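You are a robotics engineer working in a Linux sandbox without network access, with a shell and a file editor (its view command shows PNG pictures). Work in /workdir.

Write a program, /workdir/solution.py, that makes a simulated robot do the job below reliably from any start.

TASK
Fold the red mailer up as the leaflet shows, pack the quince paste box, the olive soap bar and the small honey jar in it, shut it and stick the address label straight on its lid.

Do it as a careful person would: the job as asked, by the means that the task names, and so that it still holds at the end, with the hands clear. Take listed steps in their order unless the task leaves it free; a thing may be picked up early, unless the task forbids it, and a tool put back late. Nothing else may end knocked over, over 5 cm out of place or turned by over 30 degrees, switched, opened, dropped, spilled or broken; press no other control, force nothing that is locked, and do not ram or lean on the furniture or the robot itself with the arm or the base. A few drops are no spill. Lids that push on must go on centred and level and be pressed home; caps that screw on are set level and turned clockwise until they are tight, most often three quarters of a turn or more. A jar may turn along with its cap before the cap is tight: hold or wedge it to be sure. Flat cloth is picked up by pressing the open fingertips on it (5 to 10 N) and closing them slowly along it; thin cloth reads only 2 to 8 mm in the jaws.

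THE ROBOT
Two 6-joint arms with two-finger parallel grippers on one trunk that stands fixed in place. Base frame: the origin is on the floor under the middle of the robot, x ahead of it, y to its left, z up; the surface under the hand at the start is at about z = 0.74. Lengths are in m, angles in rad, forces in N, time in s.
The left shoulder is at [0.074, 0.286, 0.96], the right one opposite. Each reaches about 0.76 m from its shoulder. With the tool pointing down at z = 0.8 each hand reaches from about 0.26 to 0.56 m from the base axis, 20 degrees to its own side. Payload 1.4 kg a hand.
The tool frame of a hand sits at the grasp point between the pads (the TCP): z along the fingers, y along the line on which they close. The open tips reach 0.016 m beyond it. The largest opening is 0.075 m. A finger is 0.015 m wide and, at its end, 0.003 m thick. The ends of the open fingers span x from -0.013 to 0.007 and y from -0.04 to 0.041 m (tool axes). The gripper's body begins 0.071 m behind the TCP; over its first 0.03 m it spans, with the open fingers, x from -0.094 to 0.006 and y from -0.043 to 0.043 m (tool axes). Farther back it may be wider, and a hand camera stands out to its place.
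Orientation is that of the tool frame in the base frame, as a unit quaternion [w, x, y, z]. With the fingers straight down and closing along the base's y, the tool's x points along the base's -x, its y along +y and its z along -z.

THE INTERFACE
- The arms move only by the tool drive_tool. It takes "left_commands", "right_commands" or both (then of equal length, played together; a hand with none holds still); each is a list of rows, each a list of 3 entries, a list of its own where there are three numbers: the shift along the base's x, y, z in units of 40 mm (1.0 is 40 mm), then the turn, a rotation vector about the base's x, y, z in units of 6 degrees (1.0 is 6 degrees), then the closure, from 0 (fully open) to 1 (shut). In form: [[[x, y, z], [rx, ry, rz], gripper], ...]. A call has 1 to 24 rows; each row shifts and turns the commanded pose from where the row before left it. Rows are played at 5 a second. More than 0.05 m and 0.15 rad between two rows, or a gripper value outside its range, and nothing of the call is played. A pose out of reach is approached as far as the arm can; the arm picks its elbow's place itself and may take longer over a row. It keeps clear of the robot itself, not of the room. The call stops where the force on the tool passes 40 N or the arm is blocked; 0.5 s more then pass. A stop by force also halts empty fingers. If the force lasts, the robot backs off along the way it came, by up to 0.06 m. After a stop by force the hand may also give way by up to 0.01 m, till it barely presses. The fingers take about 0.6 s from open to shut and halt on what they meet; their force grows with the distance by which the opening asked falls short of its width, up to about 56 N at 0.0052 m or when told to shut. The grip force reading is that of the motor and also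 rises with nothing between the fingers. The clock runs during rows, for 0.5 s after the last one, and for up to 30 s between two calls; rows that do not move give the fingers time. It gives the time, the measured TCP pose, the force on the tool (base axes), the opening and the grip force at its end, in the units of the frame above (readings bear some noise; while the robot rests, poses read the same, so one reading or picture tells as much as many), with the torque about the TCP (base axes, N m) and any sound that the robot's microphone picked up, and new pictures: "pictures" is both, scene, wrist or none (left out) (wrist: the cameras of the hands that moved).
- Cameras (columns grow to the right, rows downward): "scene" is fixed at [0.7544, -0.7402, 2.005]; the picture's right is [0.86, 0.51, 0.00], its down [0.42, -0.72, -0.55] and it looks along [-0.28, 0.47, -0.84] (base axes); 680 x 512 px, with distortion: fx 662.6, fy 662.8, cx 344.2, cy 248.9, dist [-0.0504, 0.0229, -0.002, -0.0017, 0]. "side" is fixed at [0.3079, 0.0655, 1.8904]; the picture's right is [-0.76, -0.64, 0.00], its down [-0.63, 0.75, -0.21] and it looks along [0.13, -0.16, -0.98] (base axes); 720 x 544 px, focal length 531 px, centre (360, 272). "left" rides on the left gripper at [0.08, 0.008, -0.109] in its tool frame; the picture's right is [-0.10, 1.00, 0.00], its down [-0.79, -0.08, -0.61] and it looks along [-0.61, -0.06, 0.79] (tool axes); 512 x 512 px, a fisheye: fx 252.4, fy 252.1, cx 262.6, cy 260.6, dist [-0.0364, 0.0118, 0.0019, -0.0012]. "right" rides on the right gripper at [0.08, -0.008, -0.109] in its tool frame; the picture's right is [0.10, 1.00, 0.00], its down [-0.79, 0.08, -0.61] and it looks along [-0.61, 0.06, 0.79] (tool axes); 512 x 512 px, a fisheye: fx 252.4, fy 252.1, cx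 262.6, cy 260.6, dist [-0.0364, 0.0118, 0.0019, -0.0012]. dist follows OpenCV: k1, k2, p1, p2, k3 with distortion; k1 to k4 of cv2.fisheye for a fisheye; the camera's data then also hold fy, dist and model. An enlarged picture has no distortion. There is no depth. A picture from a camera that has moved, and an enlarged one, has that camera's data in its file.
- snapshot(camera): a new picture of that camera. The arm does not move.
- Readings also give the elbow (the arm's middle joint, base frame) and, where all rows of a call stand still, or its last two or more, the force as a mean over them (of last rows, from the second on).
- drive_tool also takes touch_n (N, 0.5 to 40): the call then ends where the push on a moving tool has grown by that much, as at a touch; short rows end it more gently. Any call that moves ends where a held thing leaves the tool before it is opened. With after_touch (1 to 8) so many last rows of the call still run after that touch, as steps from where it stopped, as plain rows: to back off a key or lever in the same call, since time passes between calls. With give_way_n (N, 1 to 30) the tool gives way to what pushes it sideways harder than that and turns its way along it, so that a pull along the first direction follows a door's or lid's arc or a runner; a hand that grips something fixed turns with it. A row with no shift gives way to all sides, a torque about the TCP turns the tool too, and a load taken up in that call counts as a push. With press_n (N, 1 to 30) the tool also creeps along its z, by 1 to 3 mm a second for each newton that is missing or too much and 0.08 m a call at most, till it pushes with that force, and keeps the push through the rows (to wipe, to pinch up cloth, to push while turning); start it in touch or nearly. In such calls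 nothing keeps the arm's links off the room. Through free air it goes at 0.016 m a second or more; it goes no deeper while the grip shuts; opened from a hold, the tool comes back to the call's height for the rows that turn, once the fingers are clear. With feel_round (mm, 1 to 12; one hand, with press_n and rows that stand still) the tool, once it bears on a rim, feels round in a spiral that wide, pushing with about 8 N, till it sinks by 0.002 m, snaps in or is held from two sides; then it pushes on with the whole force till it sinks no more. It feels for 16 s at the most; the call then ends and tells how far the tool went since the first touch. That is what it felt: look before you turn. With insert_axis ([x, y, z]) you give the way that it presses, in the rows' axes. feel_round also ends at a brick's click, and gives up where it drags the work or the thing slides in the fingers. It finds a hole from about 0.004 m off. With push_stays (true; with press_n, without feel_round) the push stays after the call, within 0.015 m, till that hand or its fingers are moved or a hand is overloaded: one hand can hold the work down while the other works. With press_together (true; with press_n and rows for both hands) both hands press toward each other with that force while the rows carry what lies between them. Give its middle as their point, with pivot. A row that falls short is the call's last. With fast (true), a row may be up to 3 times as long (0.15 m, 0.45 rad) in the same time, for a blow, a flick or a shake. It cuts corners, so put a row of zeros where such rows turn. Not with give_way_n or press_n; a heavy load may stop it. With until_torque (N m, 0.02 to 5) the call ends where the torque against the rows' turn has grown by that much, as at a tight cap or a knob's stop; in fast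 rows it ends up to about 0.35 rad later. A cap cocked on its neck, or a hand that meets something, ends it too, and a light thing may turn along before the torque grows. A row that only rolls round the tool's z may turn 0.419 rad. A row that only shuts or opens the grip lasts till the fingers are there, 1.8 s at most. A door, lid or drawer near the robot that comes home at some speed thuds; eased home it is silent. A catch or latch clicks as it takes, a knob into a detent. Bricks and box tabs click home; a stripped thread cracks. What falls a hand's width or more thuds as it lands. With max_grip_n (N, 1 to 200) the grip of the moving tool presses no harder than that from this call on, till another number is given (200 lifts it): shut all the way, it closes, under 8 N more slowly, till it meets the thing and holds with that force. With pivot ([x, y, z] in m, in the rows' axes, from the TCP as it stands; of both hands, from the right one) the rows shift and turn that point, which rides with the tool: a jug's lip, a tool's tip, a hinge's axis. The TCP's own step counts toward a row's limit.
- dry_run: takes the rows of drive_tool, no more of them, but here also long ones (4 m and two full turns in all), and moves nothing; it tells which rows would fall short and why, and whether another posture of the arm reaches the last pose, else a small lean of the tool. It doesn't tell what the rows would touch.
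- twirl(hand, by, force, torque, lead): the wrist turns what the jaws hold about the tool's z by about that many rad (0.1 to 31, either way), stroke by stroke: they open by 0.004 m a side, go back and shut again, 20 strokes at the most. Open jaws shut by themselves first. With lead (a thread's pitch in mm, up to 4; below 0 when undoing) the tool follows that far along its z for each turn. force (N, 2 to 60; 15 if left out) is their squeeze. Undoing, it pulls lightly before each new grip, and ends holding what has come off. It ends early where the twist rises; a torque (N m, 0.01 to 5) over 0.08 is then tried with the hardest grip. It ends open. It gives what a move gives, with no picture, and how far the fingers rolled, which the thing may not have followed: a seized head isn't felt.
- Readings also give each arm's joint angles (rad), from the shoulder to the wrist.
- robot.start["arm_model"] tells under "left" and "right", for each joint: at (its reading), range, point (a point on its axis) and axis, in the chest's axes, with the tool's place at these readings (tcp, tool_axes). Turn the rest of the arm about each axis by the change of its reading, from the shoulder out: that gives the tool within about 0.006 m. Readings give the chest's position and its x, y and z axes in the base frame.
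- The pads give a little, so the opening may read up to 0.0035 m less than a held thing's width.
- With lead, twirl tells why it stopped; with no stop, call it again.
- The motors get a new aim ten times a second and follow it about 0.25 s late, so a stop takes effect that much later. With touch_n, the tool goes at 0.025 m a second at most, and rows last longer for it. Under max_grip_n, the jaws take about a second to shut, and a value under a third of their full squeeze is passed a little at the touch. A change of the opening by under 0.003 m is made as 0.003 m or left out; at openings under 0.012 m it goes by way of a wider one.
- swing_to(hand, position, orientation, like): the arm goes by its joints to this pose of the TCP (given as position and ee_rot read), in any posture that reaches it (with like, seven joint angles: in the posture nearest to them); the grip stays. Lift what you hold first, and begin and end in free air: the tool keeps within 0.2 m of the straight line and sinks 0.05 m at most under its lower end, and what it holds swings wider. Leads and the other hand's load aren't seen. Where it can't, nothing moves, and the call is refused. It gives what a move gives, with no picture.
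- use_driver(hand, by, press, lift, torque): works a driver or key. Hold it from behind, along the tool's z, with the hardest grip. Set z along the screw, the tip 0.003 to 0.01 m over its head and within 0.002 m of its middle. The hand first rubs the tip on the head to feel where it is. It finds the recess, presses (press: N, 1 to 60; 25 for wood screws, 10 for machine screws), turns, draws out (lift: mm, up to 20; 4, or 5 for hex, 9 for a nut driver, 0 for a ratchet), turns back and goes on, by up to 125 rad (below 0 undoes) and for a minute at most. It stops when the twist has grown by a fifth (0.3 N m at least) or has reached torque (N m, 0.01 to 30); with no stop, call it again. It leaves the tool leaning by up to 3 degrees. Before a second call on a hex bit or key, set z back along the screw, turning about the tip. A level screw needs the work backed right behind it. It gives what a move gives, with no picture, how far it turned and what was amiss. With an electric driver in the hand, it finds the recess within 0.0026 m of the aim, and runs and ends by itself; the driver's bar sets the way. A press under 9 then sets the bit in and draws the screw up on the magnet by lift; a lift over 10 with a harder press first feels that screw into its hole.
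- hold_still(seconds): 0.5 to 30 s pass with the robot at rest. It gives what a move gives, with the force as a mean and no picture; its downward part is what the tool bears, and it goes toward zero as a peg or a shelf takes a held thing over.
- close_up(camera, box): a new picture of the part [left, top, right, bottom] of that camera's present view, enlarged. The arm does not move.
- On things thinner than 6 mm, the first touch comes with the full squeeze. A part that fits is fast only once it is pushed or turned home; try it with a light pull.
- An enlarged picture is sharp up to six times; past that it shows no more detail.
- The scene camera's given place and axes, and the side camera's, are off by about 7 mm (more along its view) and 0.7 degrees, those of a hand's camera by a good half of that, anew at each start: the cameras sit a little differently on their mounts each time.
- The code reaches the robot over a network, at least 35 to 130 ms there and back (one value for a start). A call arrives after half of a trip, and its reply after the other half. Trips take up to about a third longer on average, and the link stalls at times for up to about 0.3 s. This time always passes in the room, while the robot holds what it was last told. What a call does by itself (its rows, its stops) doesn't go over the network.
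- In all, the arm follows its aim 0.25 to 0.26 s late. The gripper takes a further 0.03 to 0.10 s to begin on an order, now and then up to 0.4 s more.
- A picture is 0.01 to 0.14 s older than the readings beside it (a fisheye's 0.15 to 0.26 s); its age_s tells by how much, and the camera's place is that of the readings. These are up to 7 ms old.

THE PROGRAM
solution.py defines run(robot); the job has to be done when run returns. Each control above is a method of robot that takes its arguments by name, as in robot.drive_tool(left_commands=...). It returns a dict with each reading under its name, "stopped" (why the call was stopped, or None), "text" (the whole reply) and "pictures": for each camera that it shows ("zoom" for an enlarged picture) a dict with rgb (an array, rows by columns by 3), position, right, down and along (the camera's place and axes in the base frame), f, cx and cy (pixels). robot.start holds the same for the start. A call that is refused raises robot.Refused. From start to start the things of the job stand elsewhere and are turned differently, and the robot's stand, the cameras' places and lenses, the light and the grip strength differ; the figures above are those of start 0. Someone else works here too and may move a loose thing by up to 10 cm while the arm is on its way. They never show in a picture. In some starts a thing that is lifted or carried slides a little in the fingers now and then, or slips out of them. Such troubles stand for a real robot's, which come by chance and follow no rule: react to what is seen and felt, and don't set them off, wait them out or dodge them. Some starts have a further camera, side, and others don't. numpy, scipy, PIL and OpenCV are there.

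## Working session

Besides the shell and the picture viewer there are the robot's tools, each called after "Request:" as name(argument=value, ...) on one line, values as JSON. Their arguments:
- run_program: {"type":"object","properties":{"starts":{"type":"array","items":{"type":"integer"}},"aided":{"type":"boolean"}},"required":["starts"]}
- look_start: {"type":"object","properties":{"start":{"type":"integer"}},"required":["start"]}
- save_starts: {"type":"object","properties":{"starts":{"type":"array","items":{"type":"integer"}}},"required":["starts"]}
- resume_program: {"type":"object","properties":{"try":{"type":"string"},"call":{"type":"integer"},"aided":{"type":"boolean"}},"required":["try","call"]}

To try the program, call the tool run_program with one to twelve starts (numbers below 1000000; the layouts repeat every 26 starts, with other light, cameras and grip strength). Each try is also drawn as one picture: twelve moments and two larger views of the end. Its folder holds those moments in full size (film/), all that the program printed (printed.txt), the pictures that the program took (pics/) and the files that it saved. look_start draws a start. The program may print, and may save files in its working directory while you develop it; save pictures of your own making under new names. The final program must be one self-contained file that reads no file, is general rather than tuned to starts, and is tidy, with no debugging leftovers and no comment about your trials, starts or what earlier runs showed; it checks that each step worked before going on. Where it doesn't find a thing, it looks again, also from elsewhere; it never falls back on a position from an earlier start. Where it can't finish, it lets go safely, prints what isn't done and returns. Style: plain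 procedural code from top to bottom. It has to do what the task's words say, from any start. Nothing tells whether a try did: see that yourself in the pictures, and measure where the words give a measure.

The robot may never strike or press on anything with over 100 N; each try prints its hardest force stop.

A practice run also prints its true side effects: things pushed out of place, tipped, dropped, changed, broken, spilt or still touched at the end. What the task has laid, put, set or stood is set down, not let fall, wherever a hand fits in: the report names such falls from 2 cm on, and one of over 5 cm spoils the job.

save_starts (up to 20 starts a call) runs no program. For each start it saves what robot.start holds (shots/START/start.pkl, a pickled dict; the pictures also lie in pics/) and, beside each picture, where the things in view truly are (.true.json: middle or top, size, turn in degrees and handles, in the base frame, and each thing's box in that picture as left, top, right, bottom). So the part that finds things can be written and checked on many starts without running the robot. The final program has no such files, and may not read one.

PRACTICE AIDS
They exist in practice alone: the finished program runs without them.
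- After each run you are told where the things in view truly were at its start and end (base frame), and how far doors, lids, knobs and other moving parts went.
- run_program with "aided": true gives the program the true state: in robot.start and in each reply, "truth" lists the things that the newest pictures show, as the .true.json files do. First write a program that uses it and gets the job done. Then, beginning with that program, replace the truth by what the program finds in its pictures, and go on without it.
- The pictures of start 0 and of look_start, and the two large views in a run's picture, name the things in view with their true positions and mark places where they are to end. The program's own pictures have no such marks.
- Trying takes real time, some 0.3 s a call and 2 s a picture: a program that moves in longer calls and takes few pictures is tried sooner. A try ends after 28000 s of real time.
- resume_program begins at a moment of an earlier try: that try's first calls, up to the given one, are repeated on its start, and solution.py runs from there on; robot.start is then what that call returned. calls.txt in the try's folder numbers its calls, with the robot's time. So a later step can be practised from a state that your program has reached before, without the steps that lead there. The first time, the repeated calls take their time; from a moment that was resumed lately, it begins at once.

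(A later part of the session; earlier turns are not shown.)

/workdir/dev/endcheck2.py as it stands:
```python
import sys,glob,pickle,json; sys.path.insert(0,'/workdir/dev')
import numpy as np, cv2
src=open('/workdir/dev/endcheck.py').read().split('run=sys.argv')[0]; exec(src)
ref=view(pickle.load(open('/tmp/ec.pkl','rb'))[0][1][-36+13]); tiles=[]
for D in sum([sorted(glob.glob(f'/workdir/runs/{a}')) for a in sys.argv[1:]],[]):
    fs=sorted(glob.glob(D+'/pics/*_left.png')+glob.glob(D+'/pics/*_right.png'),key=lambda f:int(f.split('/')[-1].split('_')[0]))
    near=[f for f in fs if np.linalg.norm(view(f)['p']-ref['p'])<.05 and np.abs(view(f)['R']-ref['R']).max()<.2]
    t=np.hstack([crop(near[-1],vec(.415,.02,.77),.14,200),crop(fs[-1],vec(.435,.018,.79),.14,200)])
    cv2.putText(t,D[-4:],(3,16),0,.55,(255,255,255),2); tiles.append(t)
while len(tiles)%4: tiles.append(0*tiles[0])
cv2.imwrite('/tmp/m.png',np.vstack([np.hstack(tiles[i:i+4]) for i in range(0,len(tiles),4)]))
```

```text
truly, at the end (base frame, m): red mailer middle [0.437, 0.017, 0.741], turned -90.0 degrees; quince paste box middle [0.44, 0.062, 0.752], turned -180.0 degrees; small honey jar middle [0.472, -0.025, 0.762], turned -26.0 degrees; address label middle [0.44, 0.014, 0.804], turned -90.0 degrees; red mailer left wall top middle [0.437, 0.112, 0.804], turned to 94.2 degrees (shut 90.0, open 0.0); red mailer left front ear middle [0.403, 0.112, 0.772], turned to 89.6 degrees (shut 90.0, open 0.0); red mailer left outer wall middle [0.437, 0.116, 0.773], turned to 89.6 degrees (shut 90.0, open 0.0); red mailer left lid wing middle [0.438, 0.104, 0.779], turned to 89.0 degrees (shut 90.0, open 0.0); red mailer left inner wall middle [0.437, 0.108, 0.773], turned to 85.1 degrees (shut 90.0, open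 0.0); label feeder middle [0.555, -0.341, 0.777], turned -128.0 degrees; red mailer right wall top middle [0.437, -0.078, 0.804], turned to 91.7 degrees (shut 90.0, open 0.0); red mailer left back ear middle [0.471, 0.112, 0.771], turned to 89.6 degrees (shut 90.0, open 0.0); red mailer right outer wall middle [0.437, -0.082, 0.773], turned to 89.6 degrees (shut 90.0, open 0.0); red mailer right inner wall middle [0.437, -0.074, 0.773], turned to 87.6 degrees (shut 90.0, open 0.0); red mailer right lid wing middle [0.438, -0.07, 0.779], turned to 89.0 degrees (shut 90.0, open 0.0); red mailer front wall middle [0.375, 0.017, 0.773], turned to 89.4 degrees (shut 90.0, open 0.0)
truly, parts that move: red mailer right back ear turns from 90 (shut) to 0 (open) degrees: 0 at the start, -76.6 to 152.1 on the way, 89.5 at the end; red mailer right inner wall turns from 90 (shut) to 0 (open) degrees: 0 at the start, -0.2 to 111.3 on the way, 87.6 at the end; red mailer right wall top turns from 90 (shut) to 0 (open) degrees: 0 at the start, -0.4 to 99.5 on the way, 91.7 at the end; red mailer right outer wall turns from 90 (shut) to 0 (open) degrees: 0 at the start, -0.2 to 90.4 on the way, 89.6 at the end; red mailer right lid wing turns from 90 (shut) to 0 (open) degrees: 0 at the start, -0.3 to 131.1 on the way, 89 at the end; red mailer lid turns from 90 (shut) to 0 (open) degrees: -0 at the start, -20.4 to 91.5 on the way, 91.5 at the end; red mailer tuck flap turns from 90 (shut) to 0 (open) degrees: -0 at the start, -0 to 112.1 on the way, 88.1 at the end; red mailer back wall turns from 90 (shut) to 0 (open) degrees: -0 at the start, -0.1 to 160.5 on the way, 90.7 at the end
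The mailer is folded, packed, shut and labelled.

start 5265: the program ran to its end; ended at 1675 s after 992 calls; force stops 0; side effects: none; picture: runs/135_start5265/film.png
truly, at the start (base frame, m): red mailer middle [0.396, 0.207, 0.741], turned -169.0 degrees; quince paste box middle [0.275, 0.379, 0.749], turned 42.0 degrees; red mailer inside top [0.397, 0.203, 0.743], turned -169.0 degrees; olive soap bar middle [0.437, 0.433, 0.749], turned -71.0 degrees; small honey jar middle [0.336, -0.226, 0.759], turned 153.0 degrees; address label middle [0.469, -0.307, 0.815], turned -66.0 degrees; red mailer right lid wing middle [0.323, 0.004, 0.741], turned to 0.0 degrees (shut 90.0, open 0.0); red mailer right back ear middle [0.293, 0.094, 0.741], turned to 0.0 degrees (shut 90.0, open 0.0); red mailer right front ear middle [0.259, 0.274, 0.741], turned to -0.0 degrees (shut 90.0, open 0.0); red mailer front wall middle [0.379, 0.298, 0.741], turned to 0.0 degrees (shut 90.0, open 0.0); red mailer lid middle [0.431, 0.026, 0.741], turned to -0.0 degrees (shut 90.0, open 0.0); red mailer right outer wall middle [0.269, 0.182, 0.741], turned to 0.0 degrees (shut 90.0, open 0.0); red mailer right wall top middle [0.234, 0.176, 0.741], turned to 0.0 degrees (shut 90.0, open 0.0); red mailer right inner wall middle [0.201, 0.169, 0.741], turned to 0.0 degrees (shut 90.0, open 0.0); red mailer back wall middle [0.414, 0.116, 0.741], turned to -0.0 degrees (shut 90.0, open 0.0); red mailer tuck flap middle [0.448, -0.06, 0.741], turned to -0.0 degrees (shut 90.0, open 0.0)
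truly, at the end (base frame, m): red mailer middle [0.43, 0.013, 0.741], turned -55.0 degrees; quince paste box middle [0.411, 0.05, 0.752], turned 30.0 degrees; red mailer inside top [0.433, 0.016, 0.743], turned -55.0 degrees; olive soap bar middle [0.429, -0.018, 0.752], turned 127.0 degrees; small honey jar middle [0.482, 0.002, 0.762], turned 54.0 degrees; address label middle [0.427, 0.01, 0.804], turned -53.0 degrees; label feeder middle [0.506, -0.29, 0.777], turned -66.0 degrees; red mailer left wall top middle [0.375, 0.091, 0.804], turned to 93.6 degrees (shut 90.0, open 0.0); red mailer left back ear middle [0.403, 0.11, 0.771], turned to 89.6 degrees (shut 90.0, open 0.0); red mailer left outer wall middle [0.373, 0.094, 0.773], turned to 89.6 degrees (shut 90.0, open 0.0); red mailer left lid wing middle [0.38, 0.085, 0.779], turned to 89.0 degrees (shut 90.0, open 0.0); red mailer left inner wall middle [0.377, 0.088, 0.773], turned to 85.7 degrees (shut 90.0, open 0.0); red mailer left front ear middle [0.347, 0.071, 0.772], turned to 89.5 degrees (shut 90.0, open 0.0); red mailer right wall top middle [0.485, -0.065, 0.804], turned to 91.3 degrees (shut 90.0, open 0.0); red mailer right outer wall middle [0.487, -0.067, 0.773], turned to 89.6 degrees (shut 90.0, open 0.0); red mailer front wall middle [0.379, -0.022, 0.773], turned to 89.4 degrees (shut 90.0, open 0.0)
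truly, parts that move: red mailer right lid wing turns from 90 (shut) to 0 (open) degrees: 0 at the start, 0 to 132 on the way, 89 at the end; red mailer right back ear turns from 90 (shut) to 0 (open) degrees: 0 at the start, -77.7 to 161.3 on the way, 89.6 at the end; red mailer right front ear turns from 90 (shut) to 0 (open) degrees: -0 at the start, -61.5 to 156 on the way, 89.5 at the end; red mailer front wall turns from 90 (shut) to 0 (open) degrees: 0 at the start, 0 to 158 on the way, 89.4 at the end; red mailer lid turns from 90 (shut) to 0 (open) degrees: -0 at the start, -20.5 to 91.5 on the way, 91.5 at the end; red mailer right outer wall turns from 90 (shut) to 0 (open) degrees: 0 at the start, -0.1 to 90.4 on the way, 89.6 at the end; red mailer right wall top turns from 90 (shut) to 0 (open) degrees: 0 at the start, -1.3 to 99.1 on the way, 91.3 at the end; red mailer right inner wall turns from 90 (shut) to 0 (open) degrees: 0 at the start, 0 to 109.3 on the way, 88 at the end
The mailer is folded, packed, shut and labelled.

start 5266: the program ran to its end; ended at 1492 s after 907 calls; force stops 0; side effects: none; picture: runs/135_start5266/film.png
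truly, at the start (base frame, m): red mailer middle [0.464, -0.036, 0.741], turned -51.0 degrees; quince paste box middle [0.427, 0.401, 0.749], turned 155.0 degrees; red mailer inside top [0.467, -0.033, 0.743], turned -51.0 degrees; olive soap bar middle [0.647, 0.26, 0.749], turned 31.0 degrees; small honey jar middle [0.362, -0.438, 0.759], turned -132.0 degrees; address label middle [0.49, -0.37, 0.815], turned -88.0 degrees; red mailer front wall middle [0.392, -0.095, 0.741], turned to 0.0 degrees (shut 90.0, open 0.0); red mailer right front ear middle [0.471, -0.189, 0.741], turned to -0.0 degrees (shut 90.0, open 0.0); red mailer left front ear middle [0.315, 0.001, 0.741], turned to -0.0 degrees (shut 90.0, open 0.0); red mailer right outer wall middle [0.546, -0.136, 0.741], turned to 0.0 degrees (shut 90.0, open 0.0); red mailer right wall top middle [0.568, -0.163, 0.741], turned to 0.0 degrees (shut 90.0, open 0.0); label feeder middle [0.53, -0.369, 0.777], turned -88.0 degrees; red mailer right inner wall middle [0.59, -0.19, 0.741], turned to 0.0 degrees (shut 90.0, open 0.0); red mailer left outer wall middle [0.381, 0.065, 0.741], turned to 0.0 degrees (shut 90.0, open 0.0); red mailer left wall top middle [0.359, 0.092, 0.741], turned to 0.0 degrees (shut 90.0, open 0.0); red mailer back wall middle [0.536, 0.023, 0.741], turned to -0.0 degrees (shut 90.0, open 0.0)
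truly, at the end (base frame, m): red mailer middle [0.424, 0.021, 0.741], turned -91.0 degrees; quince paste box middle [0.426, 0.065, 0.752], turned 178.0 degrees; red mailer inside top [0.428, 0.021, 0.743], turned -91.0 degrees; olive soap bar middle [0.406, -0.004, 0.752], turned -91.0 degrees; small honey jar middle [0.459, -0.023, 0.762], turned -105.0 degrees; address label middle [0.427, 0.019, 0.804], turned -91.0 degrees; red mailer left wall top middle [0.426, 0.117, 0.804], turned to 94.1 degrees (shut 90.0, open 0.0); red mailer left front ear middle [0.392, 0.117, 0.772], turned to 89.6 degrees (shut 90.0, open 0.0); red mailer left outer wall middle [0.426, 0.12, 0.773], turned to 89.6 degrees (shut 90.0, open 0.0); label feeder middle [0.53, -0.369, 0.777], turned -88.0 degrees; red mailer left lid wing middle [0.427, 0.109, 0.779], turned to 89.0 degrees (shut 90.0, open 0.0); red mailer left inner wall middle [0.426, 0.113, 0.773], turned to 85.2 degrees (shut 90.0, open 0.0); red mailer right wall top middle [0.422, -0.074, 0.805], turned to 87.9 degrees (shut 90.0, open 0.0); red mailer left back ear middle [0.46, 0.116, 0.771], turned to 89.6 degrees (shut 90.0, open 0.0); red mailer right front ear middle [0.387, -0.073, 0.772], turned to 89.5 degrees (shut 90.0, open 0.0); red mailer right outer wall middle [0.421, -0.077, 0.773], turned to 89.6 degrees (shut 90.0, open 0.0)
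truly, parts that move: red mailer front wall turns from 90 (shut) to 0 (open) degrees: 0 at the start, 0 to 160.2 on the way, 89.4 at the end; red mailer right front ear turns from 90 (shut) to 0 (open) degrees: -0 at the start, -69.7 to 158.2 on the way, 89.5 at the end; red mailer left front ear turns from 90 (shut) to 0 (open) degrees: -0 at the start, -75.7 to 165.8 on the way, 89.6 at the end; red mailer right outer wall turns from 90 (shut) to 0 (open) degrees: 0 at the start, -0.1 to 90.4 on the way, 89.6 at the end; red mailer right wall top turns from 90 (shut) to 0 (open) degrees: 0 at the start, -0.6 to 99.3 on the way, 87.9 at the end; red mailer right inner wall turns from 90 (shut) to 0 (open) degrees: 0 at the start, -0.1 to 109.4 on the way, 91.4 at the end; red mailer left outer wall turns from 90 (shut) to 0 (open) degrees: 0 at the start, 0 to 90.5 on the way, 89.6 at the end; red mailer left wall top turns from 90 (shut) to 0 (open) degrees: 0 at the start, -1.4 to 99.4 on the way, 94.1 at the end
The mailer is folded, packed, shut and labelled.

start 5272: the program ran to its end; ended at 1468 s after 889 calls; force stops 0; side effects: none; picture: runs/135_start5272/film.png
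truly, at the start (base frame, m): red mailer middle [0.464, 0.197, 0.741], turned -4.0 degrees; quince paste box middle [0.536, 0.538, 0.749], turned -88.0 degrees; red mailer inside top [0.465, 0.201, 0.743], turned -4.0 degrees; olive soap bar middle [0.331, 0.478, 0.749], turned -9.0 degrees; small honey jar middle [0.308, -0.157, 0.759], turned 63.0 degrees; address label middle [0.372, -0.303, 0.815], turned -81.0 degrees; red mailer left front ear middle [0.336, 0.114, 0.741], turned to -0.0 degrees (shut 90.0, open 0.0); red mailer left back ear middle [0.349, 0.297, 0.741], turned to 0.0 degrees (shut 90.0, open 0.0); red mailer left inner wall middle [0.266, 0.211, 0.741], turned to 0.0 degrees (shut 90.0, open 0.0); red mailer left wall top middle [0.3, 0.209, 0.741], turned to 0.0 degrees (shut 90.0, open 0.0); red mailer left outer wall middle [0.335, 0.206, 0.741], turned to 0.0 degrees (shut 90.0, open 0.0); red mailer left lid wing middle [0.367, 0.39, 0.741], turned to 0.0 degrees (shut 90.0, open 0.0); red mailer front wall middle [0.458, 0.104, 0.741], turned to 0.0 degrees (shut 90.0, open 0.0); red mailer back wall middle [0.471, 0.29, 0.741], turned to -0.0 degrees (shut 90.0, open 0.0); red mailer lid middle [0.477, 0.381, 0.741], turned to -0.0 degrees (shut 90.0, open 0.0); label feeder middle [0.412, -0.296, 0.777], turned -81.0 degrees
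truly, at the end (base frame, m): red mailer middle [0.429, 0.023, 0.741], turned -90.0 degrees; quince paste box middle [0.437, 0.067, 0.752], turned -179.0 degrees; red mailer inside top [0.433, 0.023, 0.743], turned -90.0 degrees; olive soap bar middle [0.41, 0.001, 0.752], turned -90.0 degrees; small honey jar middle [0.462, -0.019, 0.762], turned 57.0 degrees; address label middle [0.43, 0.022, 0.804], turned -90.0 degrees; label feeder middle [0.412, -0.296, 0.777], turned -81.0 degrees; red mailer left wall top middle [0.429, 0.118, 0.804], turned to 94.2 degrees (shut 90.0, open 0.0); red mailer left front ear middle [0.395, 0.118, 0.772], turned to 89.7 degrees (shut 90.0, open 0.0); red mailer left outer wall middle [0.429, 0.121, 0.773], turned to 89.6 degrees (shut 90.0, open 0.0); red mailer left lid wing middle [0.43, 0.11, 0.779], turned to 89.0 degrees (shut 90.0, open 0.0); red mailer left inner wall middle [0.429, 0.114, 0.773], turned to 85.1 degrees (shut 90.0, open 0.0); red mailer left back ear middle [0.463, 0.118, 0.771], turned to 89.6 degrees (shut 90.0, open 0.0); red mailer right wall top middle [0.429, -0.073, 0.804], turned to 93.9 degrees (shut 90.0, open 0.0); red mailer right front ear middle [0.395, -0.072, 0.772], turned to 89.5 degrees (shut 90.0, open 0.0); red mailer right outer wall middle [0.429, -0.076, 0.773], turned to 89.6 degrees (shut 90.0, open 0.0)
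truly, parts that move: red mailer left front ear turns from 90 (shut) to 0 (open) degrees: -0 at the start, -77 to 166.9 on the way, 89.7 at the end; red mailer left back ear turns from 90 (shut) to 0 (open) degrees: 0 at the start, -77.2 to 144.2 on the way, 89.6 at the end; red mailer left inner wall turns from 90 (shut) to 0 (open) degrees: 0 at the start, 0 to 109.5 on the way, 85.1 at the end; red mailer left wall top turns from 90 (shut) to 0 (open) degrees: 0 at the start, -0.5 to 98.9 on the way, 94.2 at the end; red mailer left outer wall turns from 90 (shut) to 0 (open) degrees: 0 at the start, -0.1 to 90.5 on the way, 89.6 at the end; red mailer left lid wing turns from 90 (shut) to 0 (open) degrees: 0 at the start, -1.8 to 130.8 on the way, 89 at the end; red mailer front wall turns from 90 (shut) to 0 (open) degrees: 0 at the start, 0 to 160.7 on the way, 89.4 at the end; red mailer back wall turns from 90 (shut) to 0 (open) degrees: -0 at the start, -0.5 to 160.7 on the way, 90.7 at the end
The mailer is folded, packed, shut and labelled.

start 5275: the program ran to its end; ended at 1545 s after 875 calls; force stops 0; side effects: none; picture: runs/135_start5275/film.png
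truly, at the start (base frame, m): red mailer middle [0.401, 0.036, 0.741], turned -56.0 degrees; quince paste box middle [0.555, 0.285, 0.749], turned -118.0 degrees; red mailer inside top [0.404, 0.038, 0.743], turned -56.0 degrees; olive soap bar middle [0.32, 0.361, 0.749], turned 98.0 degrees; small honey jar middle [0.374, -0.312, 0.759], turned -14.0 degrees; address label middle [0.452, -0.315, 0.815], turned -86.0 degrees; red mailer left outer wall middle [0.328, 0.144, 0.741], turned to 0.0 degrees (shut 90.0, open 0.0); red mailer left wall top middle [0.309, 0.172, 0.741], turned to 0.0 degrees (shut 90.0, open 0.0); red mailer left back ear middle [0.408, 0.189, 0.741], turned to 0.0 degrees (shut 90.0, open 0.0); red mailer left inner wall middle [0.289, 0.201, 0.741], turned to 0.0 degrees (shut 90.0, open 0.0); red mailer right front ear middle [0.394, -0.117, 0.741], turned to -0.0 degrees (shut 90.0, open 0.0); red mailer front wall middle [0.324, -0.016, 0.741], turned to 0.0 degrees (shut 90.0, open 0.0); red mailer left front ear middle [0.257, 0.086, 0.741], turned to -0.0 degrees (shut 90.0, open 0.0); red mailer left lid wing middle [0.493, 0.231, 0.741], turned to 0.0 degrees (shut 90.0, open 0.0); red mailer back wall middle [0.478, 0.088, 0.741], turned to -0.0 degrees (shut 90.0, open 0.0); red mailer right outer wall middle [0.474, -0.072, 0.741], turned to 0.0 degrees (shut 90.0, open 0.0)
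truly, at the end (base frame, m): red mailer middle [0.445, 0.017, 0.741], turned -88.0 degrees; quince paste box middle [0.447, 0.062, 0.752], turned -178.0 degrees; olive soap bar middle [0.429, -0.013, 0.752], turned -88.0 degrees; small honey jar middle [0.479, -0.022, 0.762], turned -10.0 degrees; address label middle [0.447, 0.015, 0.805], turned -88.0 degrees; label feeder middle [0.492, -0.312, 0.777], turned -86.0 degrees; red mailer left wall top middle [0.442, 0.112, 0.804], turned to 94.5 degrees (shut 90.0, open 0.0); red mailer left front ear middle [0.408, 0.111, 0.772], turned to 89.7 degrees (shut 90.0, open 0.0); red mailer left outer wall middle [0.442, 0.115, 0.773], turned to 89.6 degrees (shut 90.0, open 0.0); red mailer left lid wing middle [0.443, 0.104, 0.779], turned to 89.0 degrees (shut 90.0, open 0.0); red mailer left inner wall middle [0.442, 0.108, 0.773], turned to 84.9 degrees (shut 90.0, open 0.0); red mailer left back ear middle [0.475, 0.113, 0.771], turned to 89.6 degrees (shut 90.0, open 0.0); red mailer right wall top middle [0.448, -0.078, 0.804], turned to 93.3 degrees (shut 90.0, open 0.0); red mailer right outer wall middle [0.448, -0.082, 0.773], turned to 89.6 degrees (shut 90.0, open 0.0); red mailer right inner wall middle [0.448, -0.075, 0.773], turned to 86.0 degrees (shut 90.0, open 0.0); red mailer right lid wing middle [0.448, -0.071, 0.779], turned to 89.0 degrees (shut 90.0, open 0.0)
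truly, parts that move: red mailer left outer wall turns from 90 (shut) to 0 (open) degrees: 0 at the start, -0.1 to 90.4 on the way, 89.6 at the end; red mailer left wall top turns from 90 (shut) to 0 (open) degrees: 0 at the start, -0.5 to 99.3 on the way, 94.5 at the end; red mailer left back ear turns from 90 (shut) to 0 (open) degrees: 0 at the start, -76.4 to 148.6 on the way, 89.6 at the end; red mailer left inner wall turns from 90 (shut) to 0 (open) degrees: 0 at the start, 0 to 101 on the way, 84.9 at the end; red mailer right front ear turns from 90 (shut) to 0 (open) degrees: -0 at the start, -73.8 to 165.2 on the way, 89.6 at the end; red mailer front wall turns from 90 (shut) to 0 (open) degrees: 0 at the start, 0 to 160.7 on the way, 89.4 at the end; red mailer left front ear turns from 90 (shut) to 0 (open) degrees: -0 at the start, -77.1 to 169.6 on the way, 89.7 at the end; red mailer left lid wing turns from 90 (shut) to 0 (open) degrees: 0 at the start, -0.7 to 129.8 on the way, 89 at the end
The mailer is folded, packed, shut and labelled.

start 5280: the program ran to its end; ended at 1677 s after 971 calls; force stops 0; side effects: none; picture: runs/135_start5280/film.png
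truly, at the start (base frame, m): red mailer middle [0.468, -0.072, 0.741], turned 74.0 degrees; quince paste box middle [0.353, 0.354, 0.749], turned -93.0 degrees; red mailer inside top [0.464, -0.07, 0.743], turned 74.0 degrees; olive soap bar middle [0.607, 0.265, 0.749], turned -76.0 degrees; small honey jar middle [0.28, -0.373, 0.759], turned -166.0 degrees; address label middle [0.626, -0.261, 0.815], turned -108.0 degrees; red mailer left back ear middle [0.345, -0.163, 0.741], turned to 0.0 degrees (shut 90.0, open 0.0); red mailer left wall top middle [0.421, -0.23, 0.741], turned to 0.0 degrees (shut 90.0, open 0.0); red mailer left outer wall middle [0.431, -0.196, 0.741], turned to 0.0 degrees (shut 90.0, open 0.0); red mailer left inner wall middle [0.411, -0.263, 0.741], turned to 0.0 degrees (shut 90.0, open 0.0); red mailer left lid wing middle [0.259, -0.125, 0.741], turned to 0.0 degrees (shut 90.0, open 0.0); red mailer back wall middle [0.379, -0.045, 0.741], turned to -0.0 degrees (shut 90.0, open 0.0); red mailer right lid wing middle [0.321, 0.087, 0.741], turned to 0.0 degrees (shut 90.0, open 0.0); red mailer left front ear middle [0.521, -0.215, 0.741], turned to -0.0 degrees (shut 90.0, open 0.0); red mailer lid middle [0.291, -0.019, 0.741], turned to -0.0 degrees (shut 90.0, open 0.0); red mailer right back ear middle [0.415, 0.072, 0.741], turned to 0.0 degrees (shut 90.0, open 0.0)
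truly, at the end (base frame, m): red mailer middle [0.434, 0.015, 0.741], turned -90.0 degrees; quince paste box middle [0.434, 0.059, 0.752], turned 1.0 degrees; red mailer inside top [0.438, 0.015, 0.743], turned -90.0 degrees; olive soap bar middle [0.415, -0.006, 0.752], turned -90.0 degrees; small honey jar middle [0.466, -0.026, 0.762], turned -85.0 degrees; address label middle [0.437, 0.013, 0.804], turned -89.0 degrees; red mailer left wall top middle [0.434, 0.11, 0.804], turned to 94.2 degrees (shut 90.0, open 0.0); red mailer left front ear middle [0.4, 0.11, 0.772], turned to 89.6 degrees (shut 90.0, open 0.0); red mailer left outer wall middle [0.434, 0.113, 0.773], turned to 89.6 degrees (shut 90.0, open 0.0); red mailer left lid wing middle [0.435, 0.102, 0.779], turned to 89.0 degrees (shut 90.0, open 0.0); red mailer left inner wall middle [0.434, 0.106, 0.773], turned to 85.2 degrees (shut 90.0, open 0.0); red mailer right wall top middle [0.434, -0.08, 0.804], turned to 93.4 degrees (shut 90.0, open 0.0); red mailer left back ear middle [0.468, 0.11, 0.771], turned to 89.6 degrees (shut 90.0, open 0.0); red mailer right front ear middle [0.4, -0.08, 0.772], turned to 89.5 degrees (shut 90.0, open 0.0); red mailer right outer wall middle [0.434, -0.084, 0.773], turned to 89.6 degrees (shut 90.0, open 0.0); red mailer right inner wall middle [0.434, -0.077, 0.773], turned to 85.9 degrees (shut 90.0, open 0.0)
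truly, parts that move: red mailer left back ear turns from 90 (shut) to 0 (open) degrees: 0 at the start, -78 to 147.8 on the way, 89.6 at the end; red mailer left wall top turns from 90 (shut) to 0 (open) degrees: 0 at the start, -1.3 to 99.4 on the way, 94.2 at the end; red mailer left outer wall turns from 90 (shut) to 0 (open) degrees: 0 at the start, 0 to 90.4 on the way, 89.6 at the end; red mailer left inner wall turns from 90 (shut) to 0 (open) degrees: 0 at the start, 0 to 109.6 on the way, 85.2 at the end; red mailer left lid wing turns from 90 (shut) to 0 (open) degrees: 0 at the start, -1.9 to 129.7 on the way, 89 at the end; red mailer back wall turns from 90 (shut) to 0 (open) degrees: -0 at the start, -0.5 to 161 on the way, 90.7 at the end; red mailer right lid wing turns from 90 (shut) to 0 (open) degrees: 0 at the start, -1.4 to 130.6 on the way, 89 at the end; red mailer left front ear turns from 90 (shut) to 0 (open) degrees: -0 at the start, -77.7 to 165.7 on the way, 89.6 at the end
The mailer is folded, packed, shut and labelled.

start 5281: the program ran to its end; ended at 1511 s after 920 calls; force stops 0; side effects: none; picture: runs/135_start5281/film.png
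truly, at the start (base frame, m): red mailer middle [0.332, 0.036, 0.741], turned -80.0 degrees; quince paste box middle [0.263, 0.446, 0.749], turned 131.0 degrees; red mailer inside top [0.336, 0.036, 0.743], turned -80.0 degrees; olive soap bar middle [0.359, 0.36, 0.749], turned -65.0 degrees; small honey jar middle [0.247, -0.275, 0.759], turned -104.0 degrees; address label middle [0.333, -0.383, 0.815], turned -110.0 degrees; red mailer right outer wall middle [0.353, -0.092, 0.741], turned to 0.0 degrees (shut 90.0, open 0.0); red mailer right wall top middle [0.359, -0.127, 0.741], turned to 0.0 degrees (shut 90.0, open 0.0); red mailer left outer wall middle [0.31, 0.164, 0.741], turned to 0.0 degrees (shut 90.0, open 0.0); red mailer left back ear middle [0.402, 0.172, 0.741], turned to 0.0 degrees (shut 90.0, open 0.0); red mailer left wall top middle [0.305, 0.198, 0.741], turned to 0.0 degrees (shut 90.0, open 0.0); red mailer right front ear middle [0.262, -0.1, 0.741], turned to -0.0 degrees (shut 90.0, open 0.0); red mailer right inner wall middle [0.365, -0.161, 0.741], turned to 0.0 degrees (shut 90.0, open 0.0); red mailer left inner wall middle [0.299, 0.232, 0.741], turned to 0.0 degrees (shut 90.0, open 0.0); red mailer right back ear middle [0.443, -0.07, 0.741], turned to 0.0 degrees (shut 90.0, open 0.0); red mailer left front ear middle [0.221, 0.141, 0.741], turned to -0.0 degrees (shut 90.0, open 0.0)
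truly, at the end (base frame, m): red mailer middle [0.438, 0.022, 0.741], turned -87.0 degrees; quince paste box middle [0.438, 0.066, 0.752], turned 5.0 degrees; olive soap bar middle [0.42, -0.004, 0.752], turned 92.0 degrees; small honey jar middle [0.471, -0.016, 0.762], turned -168.0 degrees; address label middle [0.437, 0.024, 0.804], turned -87.0 degrees; label feeder middle [0.372, -0.396, 0.777], turned -110.0 degrees; red mailer left wall top middle [0.433, 0.117, 0.804], turned to 94.2 degrees (shut 90.0, open 0.0); red mailer left front ear middle [0.399, 0.115, 0.772], turned to 89.6 degrees (shut 90.0, open 0.0); red mailer left outer wall middle [0.433, 0.12, 0.773], turned to 89.6 degrees (shut 90.0, open 0.0); red mailer left lid wing middle [0.434, 0.109, 0.779], turned to 89.0 degrees (shut 90.0, open 0.0); red mailer left inner wall middle [0.433, 0.113, 0.773], turned to 85.1 degrees (shut 90.0, open 0.0); red mailer right wall top middle [0.443, -0.073, 0.804], turned to 90.7 degrees (shut 90.0, open 0.0); red mailer left back ear middle [0.467, 0.119, 0.771], turned to 89.6 degrees (shut 90.0, open 0.0); red mailer right outer wall middle [0.443, -0.076, 0.773], turned to 89.6 degrees (shut 90.0, open 0.0); red mailer right inner wall middle [0.443, -0.069, 0.773], turned to 88.6 degrees (shut 90.0, open 0.0); red mailer right lid wing middle [0.443, -0.065, 0.779], turned to 89.0 degrees (shut 90.0, open 0.0)
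truly, parts that move: red mailer right outer wall turns from 90 (shut) to 0 (open) degrees: 0 at the start, 0 to 90.4 on the way, 89.6 at the end; red mailer right wall top turns from 90 (shut) to 0 (open) degrees: 0 at the start, -1.4 to 99.4 on the way, 90.7 at the end; red mailer left outer wall turns from 90 (shut) to 0 (open) degrees: 0 at the start, 0 to 90.4 on the way, 89.6 at the end; red mailer left back ear turns from 90 (shut) to 0 (open) degrees: 0 at the start, -77.8 to 148.3 on the way, 89.6 at the end; red mailer left wall top turns from 90 (shut) to 0 (open) degrees: 0 at the start, -0.6 to 99.1 on the way, 94.2 at the end; red mailer right front ear turns from 90 (shut) to 0 (open) degrees: -0 at the start, -68.3 to 160.7 on the way, 89.5 at the end; red mailer right inner wall turns from 90 (shut) to 0 (open) degrees: 0 at the start, 0 to 110.2 on the way, 88.6 at the end; red mailer left inner wall turns from 90 (shut) to 0 (open) degrees: 0 at the start, 0 to 109.7 on the way, 85.1 at the end
The mailer is folded, packed, shut and labelled.
```

```bash
cd /workdir && cmp solution.py dev/prog_134.py && echo same && python3 dev/inside2.py 135; python3 dev/endcheck2.py '135_start*'
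```

```text
same
12 [('5264', ' --- Q-- QS- QSJ'), ('5280', ' --- Q-- QS- QSJ')]
0 [(0.0, '5264'), (0.0, '5280')] [(1.01, '5266'), (1.01, '5266'), (1.02, '5264'), (1.04, '5272')]
1 [(0.0, '5280'), (0.0, '5280'), (0.0, '5281')] [(0.94, '5264'), (0.95, '5266'), (0.95, '5266'), (0.96, '5264')]
2 [(0.0, '5280'), (0.0, '5281'), (0.0, '5281')] [(0.86, '5266'), (0.87, '5259'), (0.88, '5281'), (0.94, '5264')]
```

View /tmp/m.png

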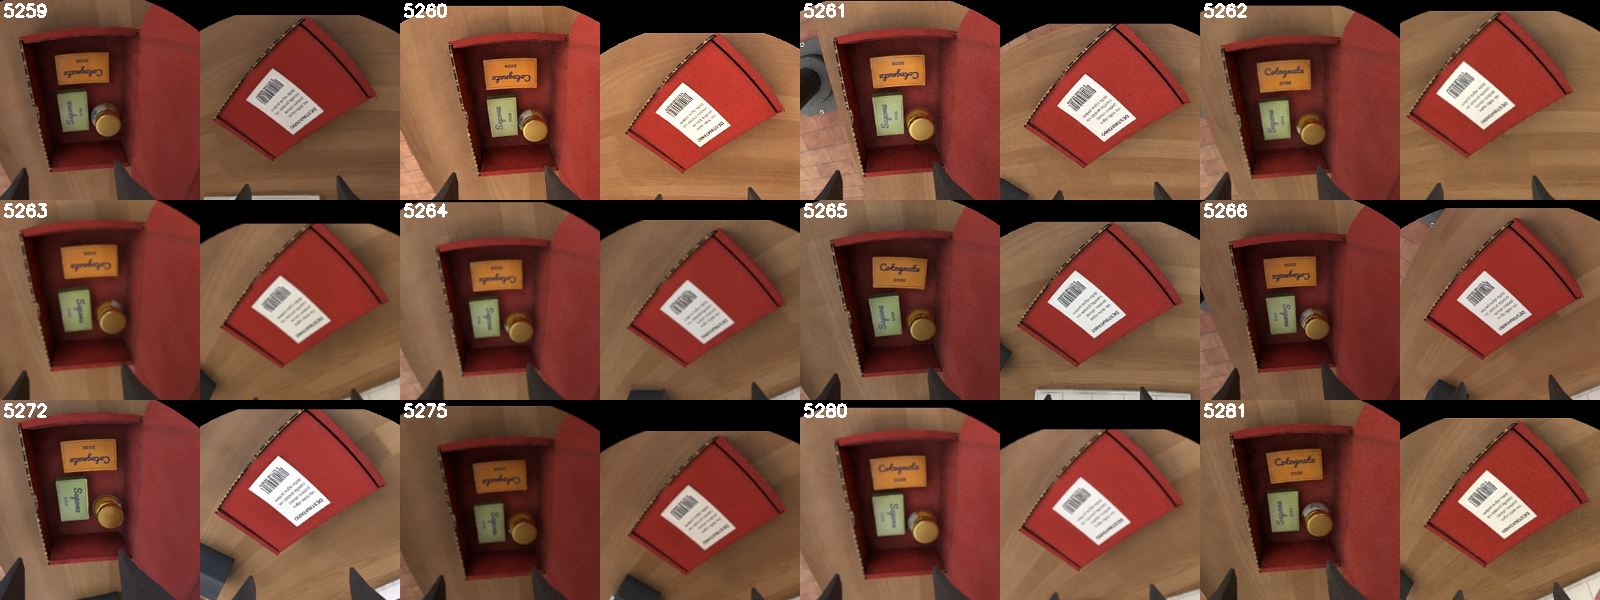

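```bash
cd /workdir && cat dev/endcheck2.py; ls -la /tmp/m.png; ls -d */135_start* 135_start* 2>/dev/null
```

```text
import sys,glob,pickle,json; sys.path.insert(0,'/workdir/dev')
import numpy as np, cv2
src=open('/workdir/dev/endcheck.py').read().split('run=sys.argv')[0]; exec(src)
ref=view(pickle.load(open('/tmp/ec.pkl','rb'))[0][1][-36+13]); tiles=[]
for D in sum([sorted(glob.glob(f'/workdir/runs/{a}')) for a in sys.argv[1:]],[]):
    fs=sorted(glob.glob(D+'/pics/*_left.png')+glob.glob(D+'/pics/*_right.png'),key=lambda f:int(f.split('/')[-1].split('_')[0]))
    near=[f for f in fs if np.linalg.norm(view(f)['p']-ref['p'])<.05 and np.abs(view(f)['R']-ref['R']).max()<.2]
    t=np.hstack([crop(near[-1],vec(.415,.02,.77),.14,200),crop(fs[-1],vec(.435,.018,.79),.14,200)])
    cv2.putText(t,D[-4:],(3,16),0,.55,(255,255,255),2); tiles.append(t)
while len(tiles)%4: tiles.append(0*tiles[0])
cv2.imwrite('/tmp/m.png',np.vstack([np.hstack(tiles[i:i+4]) for i in range(0,len(tiles),4)]))
-rw-r--r-- 1 agent agent 1387398 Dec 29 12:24 /tmp/m.png
runs/135_start5259
runs/135_start5260
runs/135_start5261
runs/135_start5262
runs/135_start5263
runs/135_start5264
runs/135_start5265
runs/135_start5266
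runs/135_start5272
runs/135_start5275
runs/135_start5280
runs/135_start5281
```

```bash
cd /workdir && for s in 5264 5280; do echo == $s; ls runs/135_start$s; cat runs/135_start$s/printed.txt | head -30; grep -n -i -E "left the|slip|thud|stopp" runs/135_start$s/calls.txt | head -20; done; head -5 runs/135_start5264/calls.txt; cat dev/inside2.py
```

```text
== 5264
calls.txt
film
film.png
pics
printed.txt
solution.py
The mailer is folded, packed, shut and labelled.
== 5280
calls.txt
film
film.png
pics
printed.txt
solution.py
The mailer is folded, packed, shut and labelled.
1 3.0 s drive_tool
2 3.2 s snapshot
3 8.0 s drive_tool
4 9.1 s hold_still
5 9.2 s snapshot
import sys,glob,pickle,json; sys.path.insert(0,'/workdir/dev')
from har import *
from multiprocessing import Pool
def pic(f): j=json.load(open(f[:-4]+'.json')); j['rgb']=cv2.imread(f)[:,:,::-1]; return j
ref=new_view(pic('/workdir/runs/127_start5246/pics/757_left.png'),1.)
base=pickle.load(open('/workdir/runs/121_start5229/ck_packed.pkl','rb'))['mailer']
def one(D):
    fs=sorted(glob.glob(D+'/pics/*_left.png'),key=lambda f:int(f.split('/')[-1].split('_')[0])); gains=np.median([white_balance(pic(f)) for f in fs[:5]],0); out=''; A=[]
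    near=[f for f in fs if np.linalg.norm(np.array(json.load(open(f[:-4]+'.json'))['position'])-ref['p'])<.07 and np.abs(np.array(json.load(open(f[:-4]+'.json'))['along'])-ref['R'][:,2]).max()<.15]
    for f in near:
        v=new_view(pic(f),gains); S['mailer']=climb(outline_score([v]),base,np.r_[.02,.02,5,np.zeros(16)],4)[0]; G=list(GOODS); out+=' '
        for i,g in enumerate(G): S['packed']=G[:i]; a=P.share_inside(v,g); out+='QSJ'[i] if a>.25 else '-'; A.append((i,round(float(a),2),D[-4:]))
    return D[-4:],out,A
R=Pool(8).map(one,sum([sorted(glob.glob(f'/workdir/runs/{a}_*')) for a in sys.argv[1:]],[]))
print(len(R),[r[:2] for r in R if r[1]!=' Q-- QS- QSJ'])
for i in range(3):
    v=sorted(a[1:] for r in R for a in r[2] if a[0]==i); print(i,[a for a in v if a[0]<=.25][-3:],[a for a in v if a[0]>.25][:4])
```

```bash
cd /workdir && grep -n "def pack" -A70 solution.py | head -170; for s in 5264 5280 5281; do echo == $s; ls runs/135_start$s/pics/*.png | sed 's/.*\///' | sort -n | tail -60 | tr '\n' ' '; echo; done
```

```text
1761:def pack(name):
1762-    """Carries a thing in from the side, under the height of the lid, and sets it down in its slot."""
1763-    hand, (x, y, _) = THINGS[name]['hand'], GOODS[name]['slot']
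1764-    if name not in S['things']:
1765-        look_inside(name)
1766-        return name in S['packed'] or find(name)
1767-    lean = pick_up(name, [GOODS[name]['lean']])
1768-    if lean is None:
1769-        park(name)
1770-        return stow(hand)
1771-    del S['things'][name]
1772-    over = lambda p, height, opening=0: grasp_point(name, vec(*p[:2], slot_of(name)[2]), lean, height, opening)
1773-    gate, rim = at_side(hand, 225, -35, 0), spot(x, min(y, 0) - 10)
1774-    follow({hand: [way_point(tip(hand) + 0.075 * Z)]}, rest=0, carrying=True)
1775-    follow({hand: route(hand, over(gate, 105)) + [over(rim, 105)]}, speed=0.15, rest=0, carrying=True)
1776-    if not holds(name):
1777-        raise Balked(f'the {name} has slipped')
1778-    follow({hand: [over(slot_of(name), 63), over(slot_of(name), 33)]}, speed=0.08, rest=0, carrying=True)
1779-    set_down(name, slot_of(name), lean, 3)
1780-    follow({hand: [over(rim, 105, 55), over(gate, 105, 55)]}, speed=0.15, rest=0)
1781-    observe()
1782-
1783-
1784-# ---------------------------------------------------------------- shutting the lid
1785-# gape is the lid's angle from shut.
1786-
1787-HINGE = vec(0, 62.5, 64.5)
1788-
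1789-
1790-def gape():
1791-    return 180 - angle('back') - angle('lid')
1792-
1793-
1794-def lid_axes(gape):
1795-    """The way along the lid from its hinge, and its inner normal."""
1796-    return vec(0, *heading(180 - gape)), vec(0, *heading(270 - gape))
1797-
1798-
1799-def wing_axes(gape, wing, up, out):
1800-    """A point of a wing, so far from the lid's hinge and from its own crease; the ways along and out from the crease; its normal."""
1801-    (along, inner), (c, s) = lid_axes(gape), heading(wing)
1802-    return HINGE + 87 * X + up * along + out * (c * X + s * inner), along, c * X + s * inner, c * inner - s * X
1803-
1804-
1805-def on_rim(hand, s, z, press=0.0):
1806-    return way_point(at_side(hand, s, -28, z), mirrored(hand, 0, 18, 55), closure(40), -press * Z, corner(18) + OUT[hand] * 0.02 * Y)
1807-
1808-
1809-def let_go_of_rim():
1810-    hand, S['holder'] = S['holder'], None
1811-    if hand:
1812-        follow({hand: [on_rim(hand, 82, 61), on_rim(hand, 82, 75), on_rim(hand, 86, 95), on_rim(hand, 170, 110)]}, speed=0.1, rest=0)
1813-        stow(hand)
1814-
1815-
1816-def hold_rim(hand):
1817-    """Holds the box down with the open jaws astride a side wall."""
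1818-    if S['holder'] != hand:
1819-        if S['holder']:
1820-            let_go_of_rim()
1821-            observe()
1822-        go_to({hand: on_rim(hand, 150, 110)})
1823-        follow({hand: [on_rim(hand, 90, 95), on_rim(hand, 86, 66), on_rim(hand, 82, 60), on_rim(hand, 82, 60, 16)]}, speed=0.1)
1824-        S['holder'] = hand
1825-        observe({'lid': angle('lid')})
1826-
1827-
1828-def on_wing(hand, gape, wing, opening, back=0.0, moment=0.0):
1829-    """The jaws on both faces of a wing, or drawn back from there."""
1830-    p, along, out, normal = wing_axes(gape, wing, 82, 38)
1831-    axis = heading(50) @ (along, out)
--
2176:def pack_goods():
2177-    S['stages'] = dict(shut=S['stages']['shut'])
2178-    for name in GOODS:
2179-        persist(f'the {name} is not in the box', lambda: name in S['packed'], pack, name, tries=10)
2180-
2181-
2182-def shut_box():
2183-    persist('the box does not come to its place', lambda: gape() < 70 or lies_at('shut'), carry, 'shut')
2184-    for hand in HANDS:
2185-        persist(f'the {hand} wing does not stay bent', lambda: angle(hand + ' wing') > 55, crease_wing, hand, creases=(hand + ' wing',))
2186-    persist('the tuck flap does not stay bent', lambda: angle('tuck') > 45, crease_tuck, creases=('tuck', 'lid'))
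2187-    persist('the lid does not shut', lambda: gape() < 5, lower_lid, creases=('tuck', 'lid', 'left wing', 'right wing'), tries=12)
2188-
2189-
2190-def stick_label():
2191-    persist('the label is not on the lid', lambda: S['stuck'] is not None, put_label_on, tries=7)
2192-    if abs(S['stuck'][2]) > 8:
2193-        raise Trouble('the label is not straight')
2194-
2195-
2196-def carry_out(stage):
2197-    """Does a stage of the job; held up between two steps, it takes the hands away and goes on."""
2198-    for _ in range(3):
2199-        try:
2200-            return stage()
2201-        except Balked:
2202-            back_off()
2203-    raise Trouble('the arms are held up again and again')
2204-
2205-
2206-def give_up():
2207-    """Leaves nothing in the hands, and the hands clear of the work."""
2208-    try:
2209-        if S['carried'] == LABEL:
2210-            point = S['taken'][0]
2211-            go_to({'right': {**point, 'p': point['p'] + 0.08 * Z}})
2212-            follow({'right': [point, way_point(grip=closure(20))]}, speed=0.05, rest=3)
2213-            S['carried'] = None
2214-        back_off()
2215-    except (Trouble, Balked, S['robot'].Refused):
2216-        print('The hands could not be taken away.')
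2217-
2218-
2219-def run(robot):
2220-    begin(robot)
2221-    to_do = {clear_the_table: 'making room', raise_walls: 'the front and back walls', turn_in_ears: 'the ears',
2222-             lock_sides: 'the side walls', pack_goods: 'packing', shut_box: 'shutting the lid', stick_label: 'the label'}
2223-    try:
2224-        for stage in list(to_do):
2225-            carry_out(stage)
2226-            del to_do[stage]
2227-    except (Trouble, robot.Refused) as trouble:
2228-        give_up()
2229-        print(f'Stopped, as {trouble}. Not done: {", ".join(to_do.values())}.')
2230-        return
2231-    print('The mailer is folded, packed, shut and labelled.')
== 5264
499_right.png 520_right.png 524_right.png 532_left.png 534_right.png 544_left.png 564_left.png 568_left.png 587_left.png 589_right.png 597_left.png 601_left.png 604_left.png 653_left.png 655_right.png 669_left.png 671_right.png 680_right.png 684_right.png 687_right.png 756_left.png 758_right.png 773_left.png 775_right.png 779_left.png 784_left.png 805_left.png 807_right.png 812_left.png 816_left.png 819_left.png 839_left.png 841_right.png 846_left.png 850_right.png 853_right.png 874_left.png 876_right.png 881_left.png 888_left.png 899_left.png 906_left.png 908_right.png 914_right.png 925_right.png 941_left.png 943_right.png 956_left.png 958_right.png 984_left.png 986_right.png 990_right.png 1002_left.png 1004_right.png 1008_right.png 1013_right.png 1030_left.png 1070_left.png 1072_right.png 1077_left.png 
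== 5280
489_right.png 492_right.png 498_left.png 500_right.png 511_left.png 530_left.png 533_left.png 552_left.png 554_right.png 562_left.png 566_left.png 570_left.png 625_left.png 627_right.png 644_left.png 646_right.png 655_right.png 659_right.png 662_right.png 708_left.png 710_right.png 723_left.png 725_right.png 730_left.png 733_left.png 754_left.png 756_right.png 761_left.png 765_left.png 768_left.png 790_left.png 792_right.png 798_left.png 802_right.png 805_right.png 825_left.png 827_right.png 833_left.png 839_left.png 850_left.png 856_left.png 858_right.png 865_right.png 877_right.png 896_left.png 898_right.png 911_left.png 913_right.png 939_left.png 941_right.png 945_right.png 957_left.png 959_right.png 963_right.png 968_right.png 985_left.png 992_left.png 1028_left.png 1030_right.png 1034_left.png 
== 5281
440_right.png 446_left.png 448_right.png 456_left.png 477_left.png 481_left.png 497_left.png 499_right.png 510_left.png 514_left.png 517_left.png 569_left.png 571_right.png 579_right.png 584_right.png 587_right.png 632_left.png 634_right.png 648_left.png 650_right.png 654_left.png 657_left.png 679_left.png 681_right.png 686_left.png 690_left.png 693_left.png 716_left.png 718_right.png 723_left.png 727_right.png 730_right.png 733_right.png 753_right.png 756_right.png 776_left.png 778_right.png 783_left.png 790_left.png 801_left.png 810_left.png 812_right.png 819_right.png 831_right.png 847_left.png 849_right.png 862_left.png 864_right.png 890_left.png 892_right.png 896_right.png 906_left.png 908_right.png 912_right.png 917_right.png 931_left.png 938_left.png 977_left.png 979_right.png 983_left.png 
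```

```bash
cd /workdir && python3 - <<'E'
import cv2, numpy as np
rows=[]
for s,fs in (('5264',['756_left','773_left','779_left','784_left','805_left','812_left','816_left','819_left']),('5280',['708_left','723_left','730_left','733_left','754_left','761_left','765_left','768_left'])):
    t=[]
    for f in fs:
        im=cv2.resize(cv2.imread(f'runs/135_start{s}/pics/{f}.png'),(380,380)); cv2.putText(im,s+' '+f,(3,16),0,.55,(255,255,255),2); t.append(im)
    rows+= [np.hstack(t[:4]),np.hstack(t[4:])]
cv2.imwrite('/tmp/m2.png',np.vstack(rows))
E
sed -n 784,806p runs/135_start5264/calls.txt | tr '\n' ';'; echo; sed -n 733,755p runs/135_start5280/calls.txt | tr '\n' ';'; echo;  sed -n 657,680p runs/135_start5281/calls.txt | tr '\n' ';'
```

```text
784 1297.7 s hold_still;785 1297.8 s snapshot;786 1301.8 s drive_tool;787 1304.0 s drive_tool;788 1305.1 s hold_still;789 1305.2 s snapshot;790 1307.7 s drive_tool;791 1308.8 s hold_still;792 1308.9 s snapshot;793 1310.1 s drive_tool;794 1311.2 s drive_tool;795 1312.2 s drive_tool;796 1313.3 s drive_tool;797 1314.7 s drive_tool;798 1317.9 s drive_tool;799 1319.2 s drive_tool;800 1320.6 s drive_tool;801 1324.5 s drive_tool;802 1326.3 s drive_tool;803 1327.3 s drive_tool;804 1328.4 s drive_tool;805 1329.4 s drive_tool;806 1331.6 s drive_tool;
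733 1233.8 s snapshot;734 1236.5 s drive_tool;735 1239.8 s drive_tool;736 1241.8 s drive_tool;737 1242.9 s hold_still;738 1244.0 s hold_still;739 1244.2 s snapshot;740 1248.0 s drive_tool;741 1250.0 s drive_tool;742 1251.2 s hold_still;743 1251.3 s snapshot;744 1255.3 s drive_tool;745 1256.5 s hold_still;746 1256.6 s snapshot;747 1257.8 s drive_tool;748 1258.8 s drive_tool;749 1259.8 s drive_tool;750 1260.9 s drive_tool;751 1262.3 s drive_tool;752 1265.5 s drive_tool;753 1267.3 s drive_tool;754 1268.8 s drive_tool;755 1273.3 s drive_tool;
657 1050.9 s hold_still;658 1052.0 s hold_still;659 1052.1 s snapshot;660 1053.2 s hold_still;661 1053.2 s snapshot;662 1055.6 s drive_tool;663 1058.8 s drive_tool;664 1060.6 s drive_tool;665 1061.6 s hold_still;666 1061.7 s snapshot;667 1065.9 s drive_tool;668 1067.6 s drive_tool;669 1068.7 s hold_still;670 1068.8 s snapshot;671 1070.1 s drive_tool;672 1071.2 s hold_still;673 1071.2 s snapshot;674 1076.1 s drive_tool;675 1077.2 s hold_still;676 1077.2 s snapshot;677 1078.3 s drive_tool;678 1079.3 s drive_tool;679 1080.2 s drive_tool;680 1081.6 s drive_tool;
```

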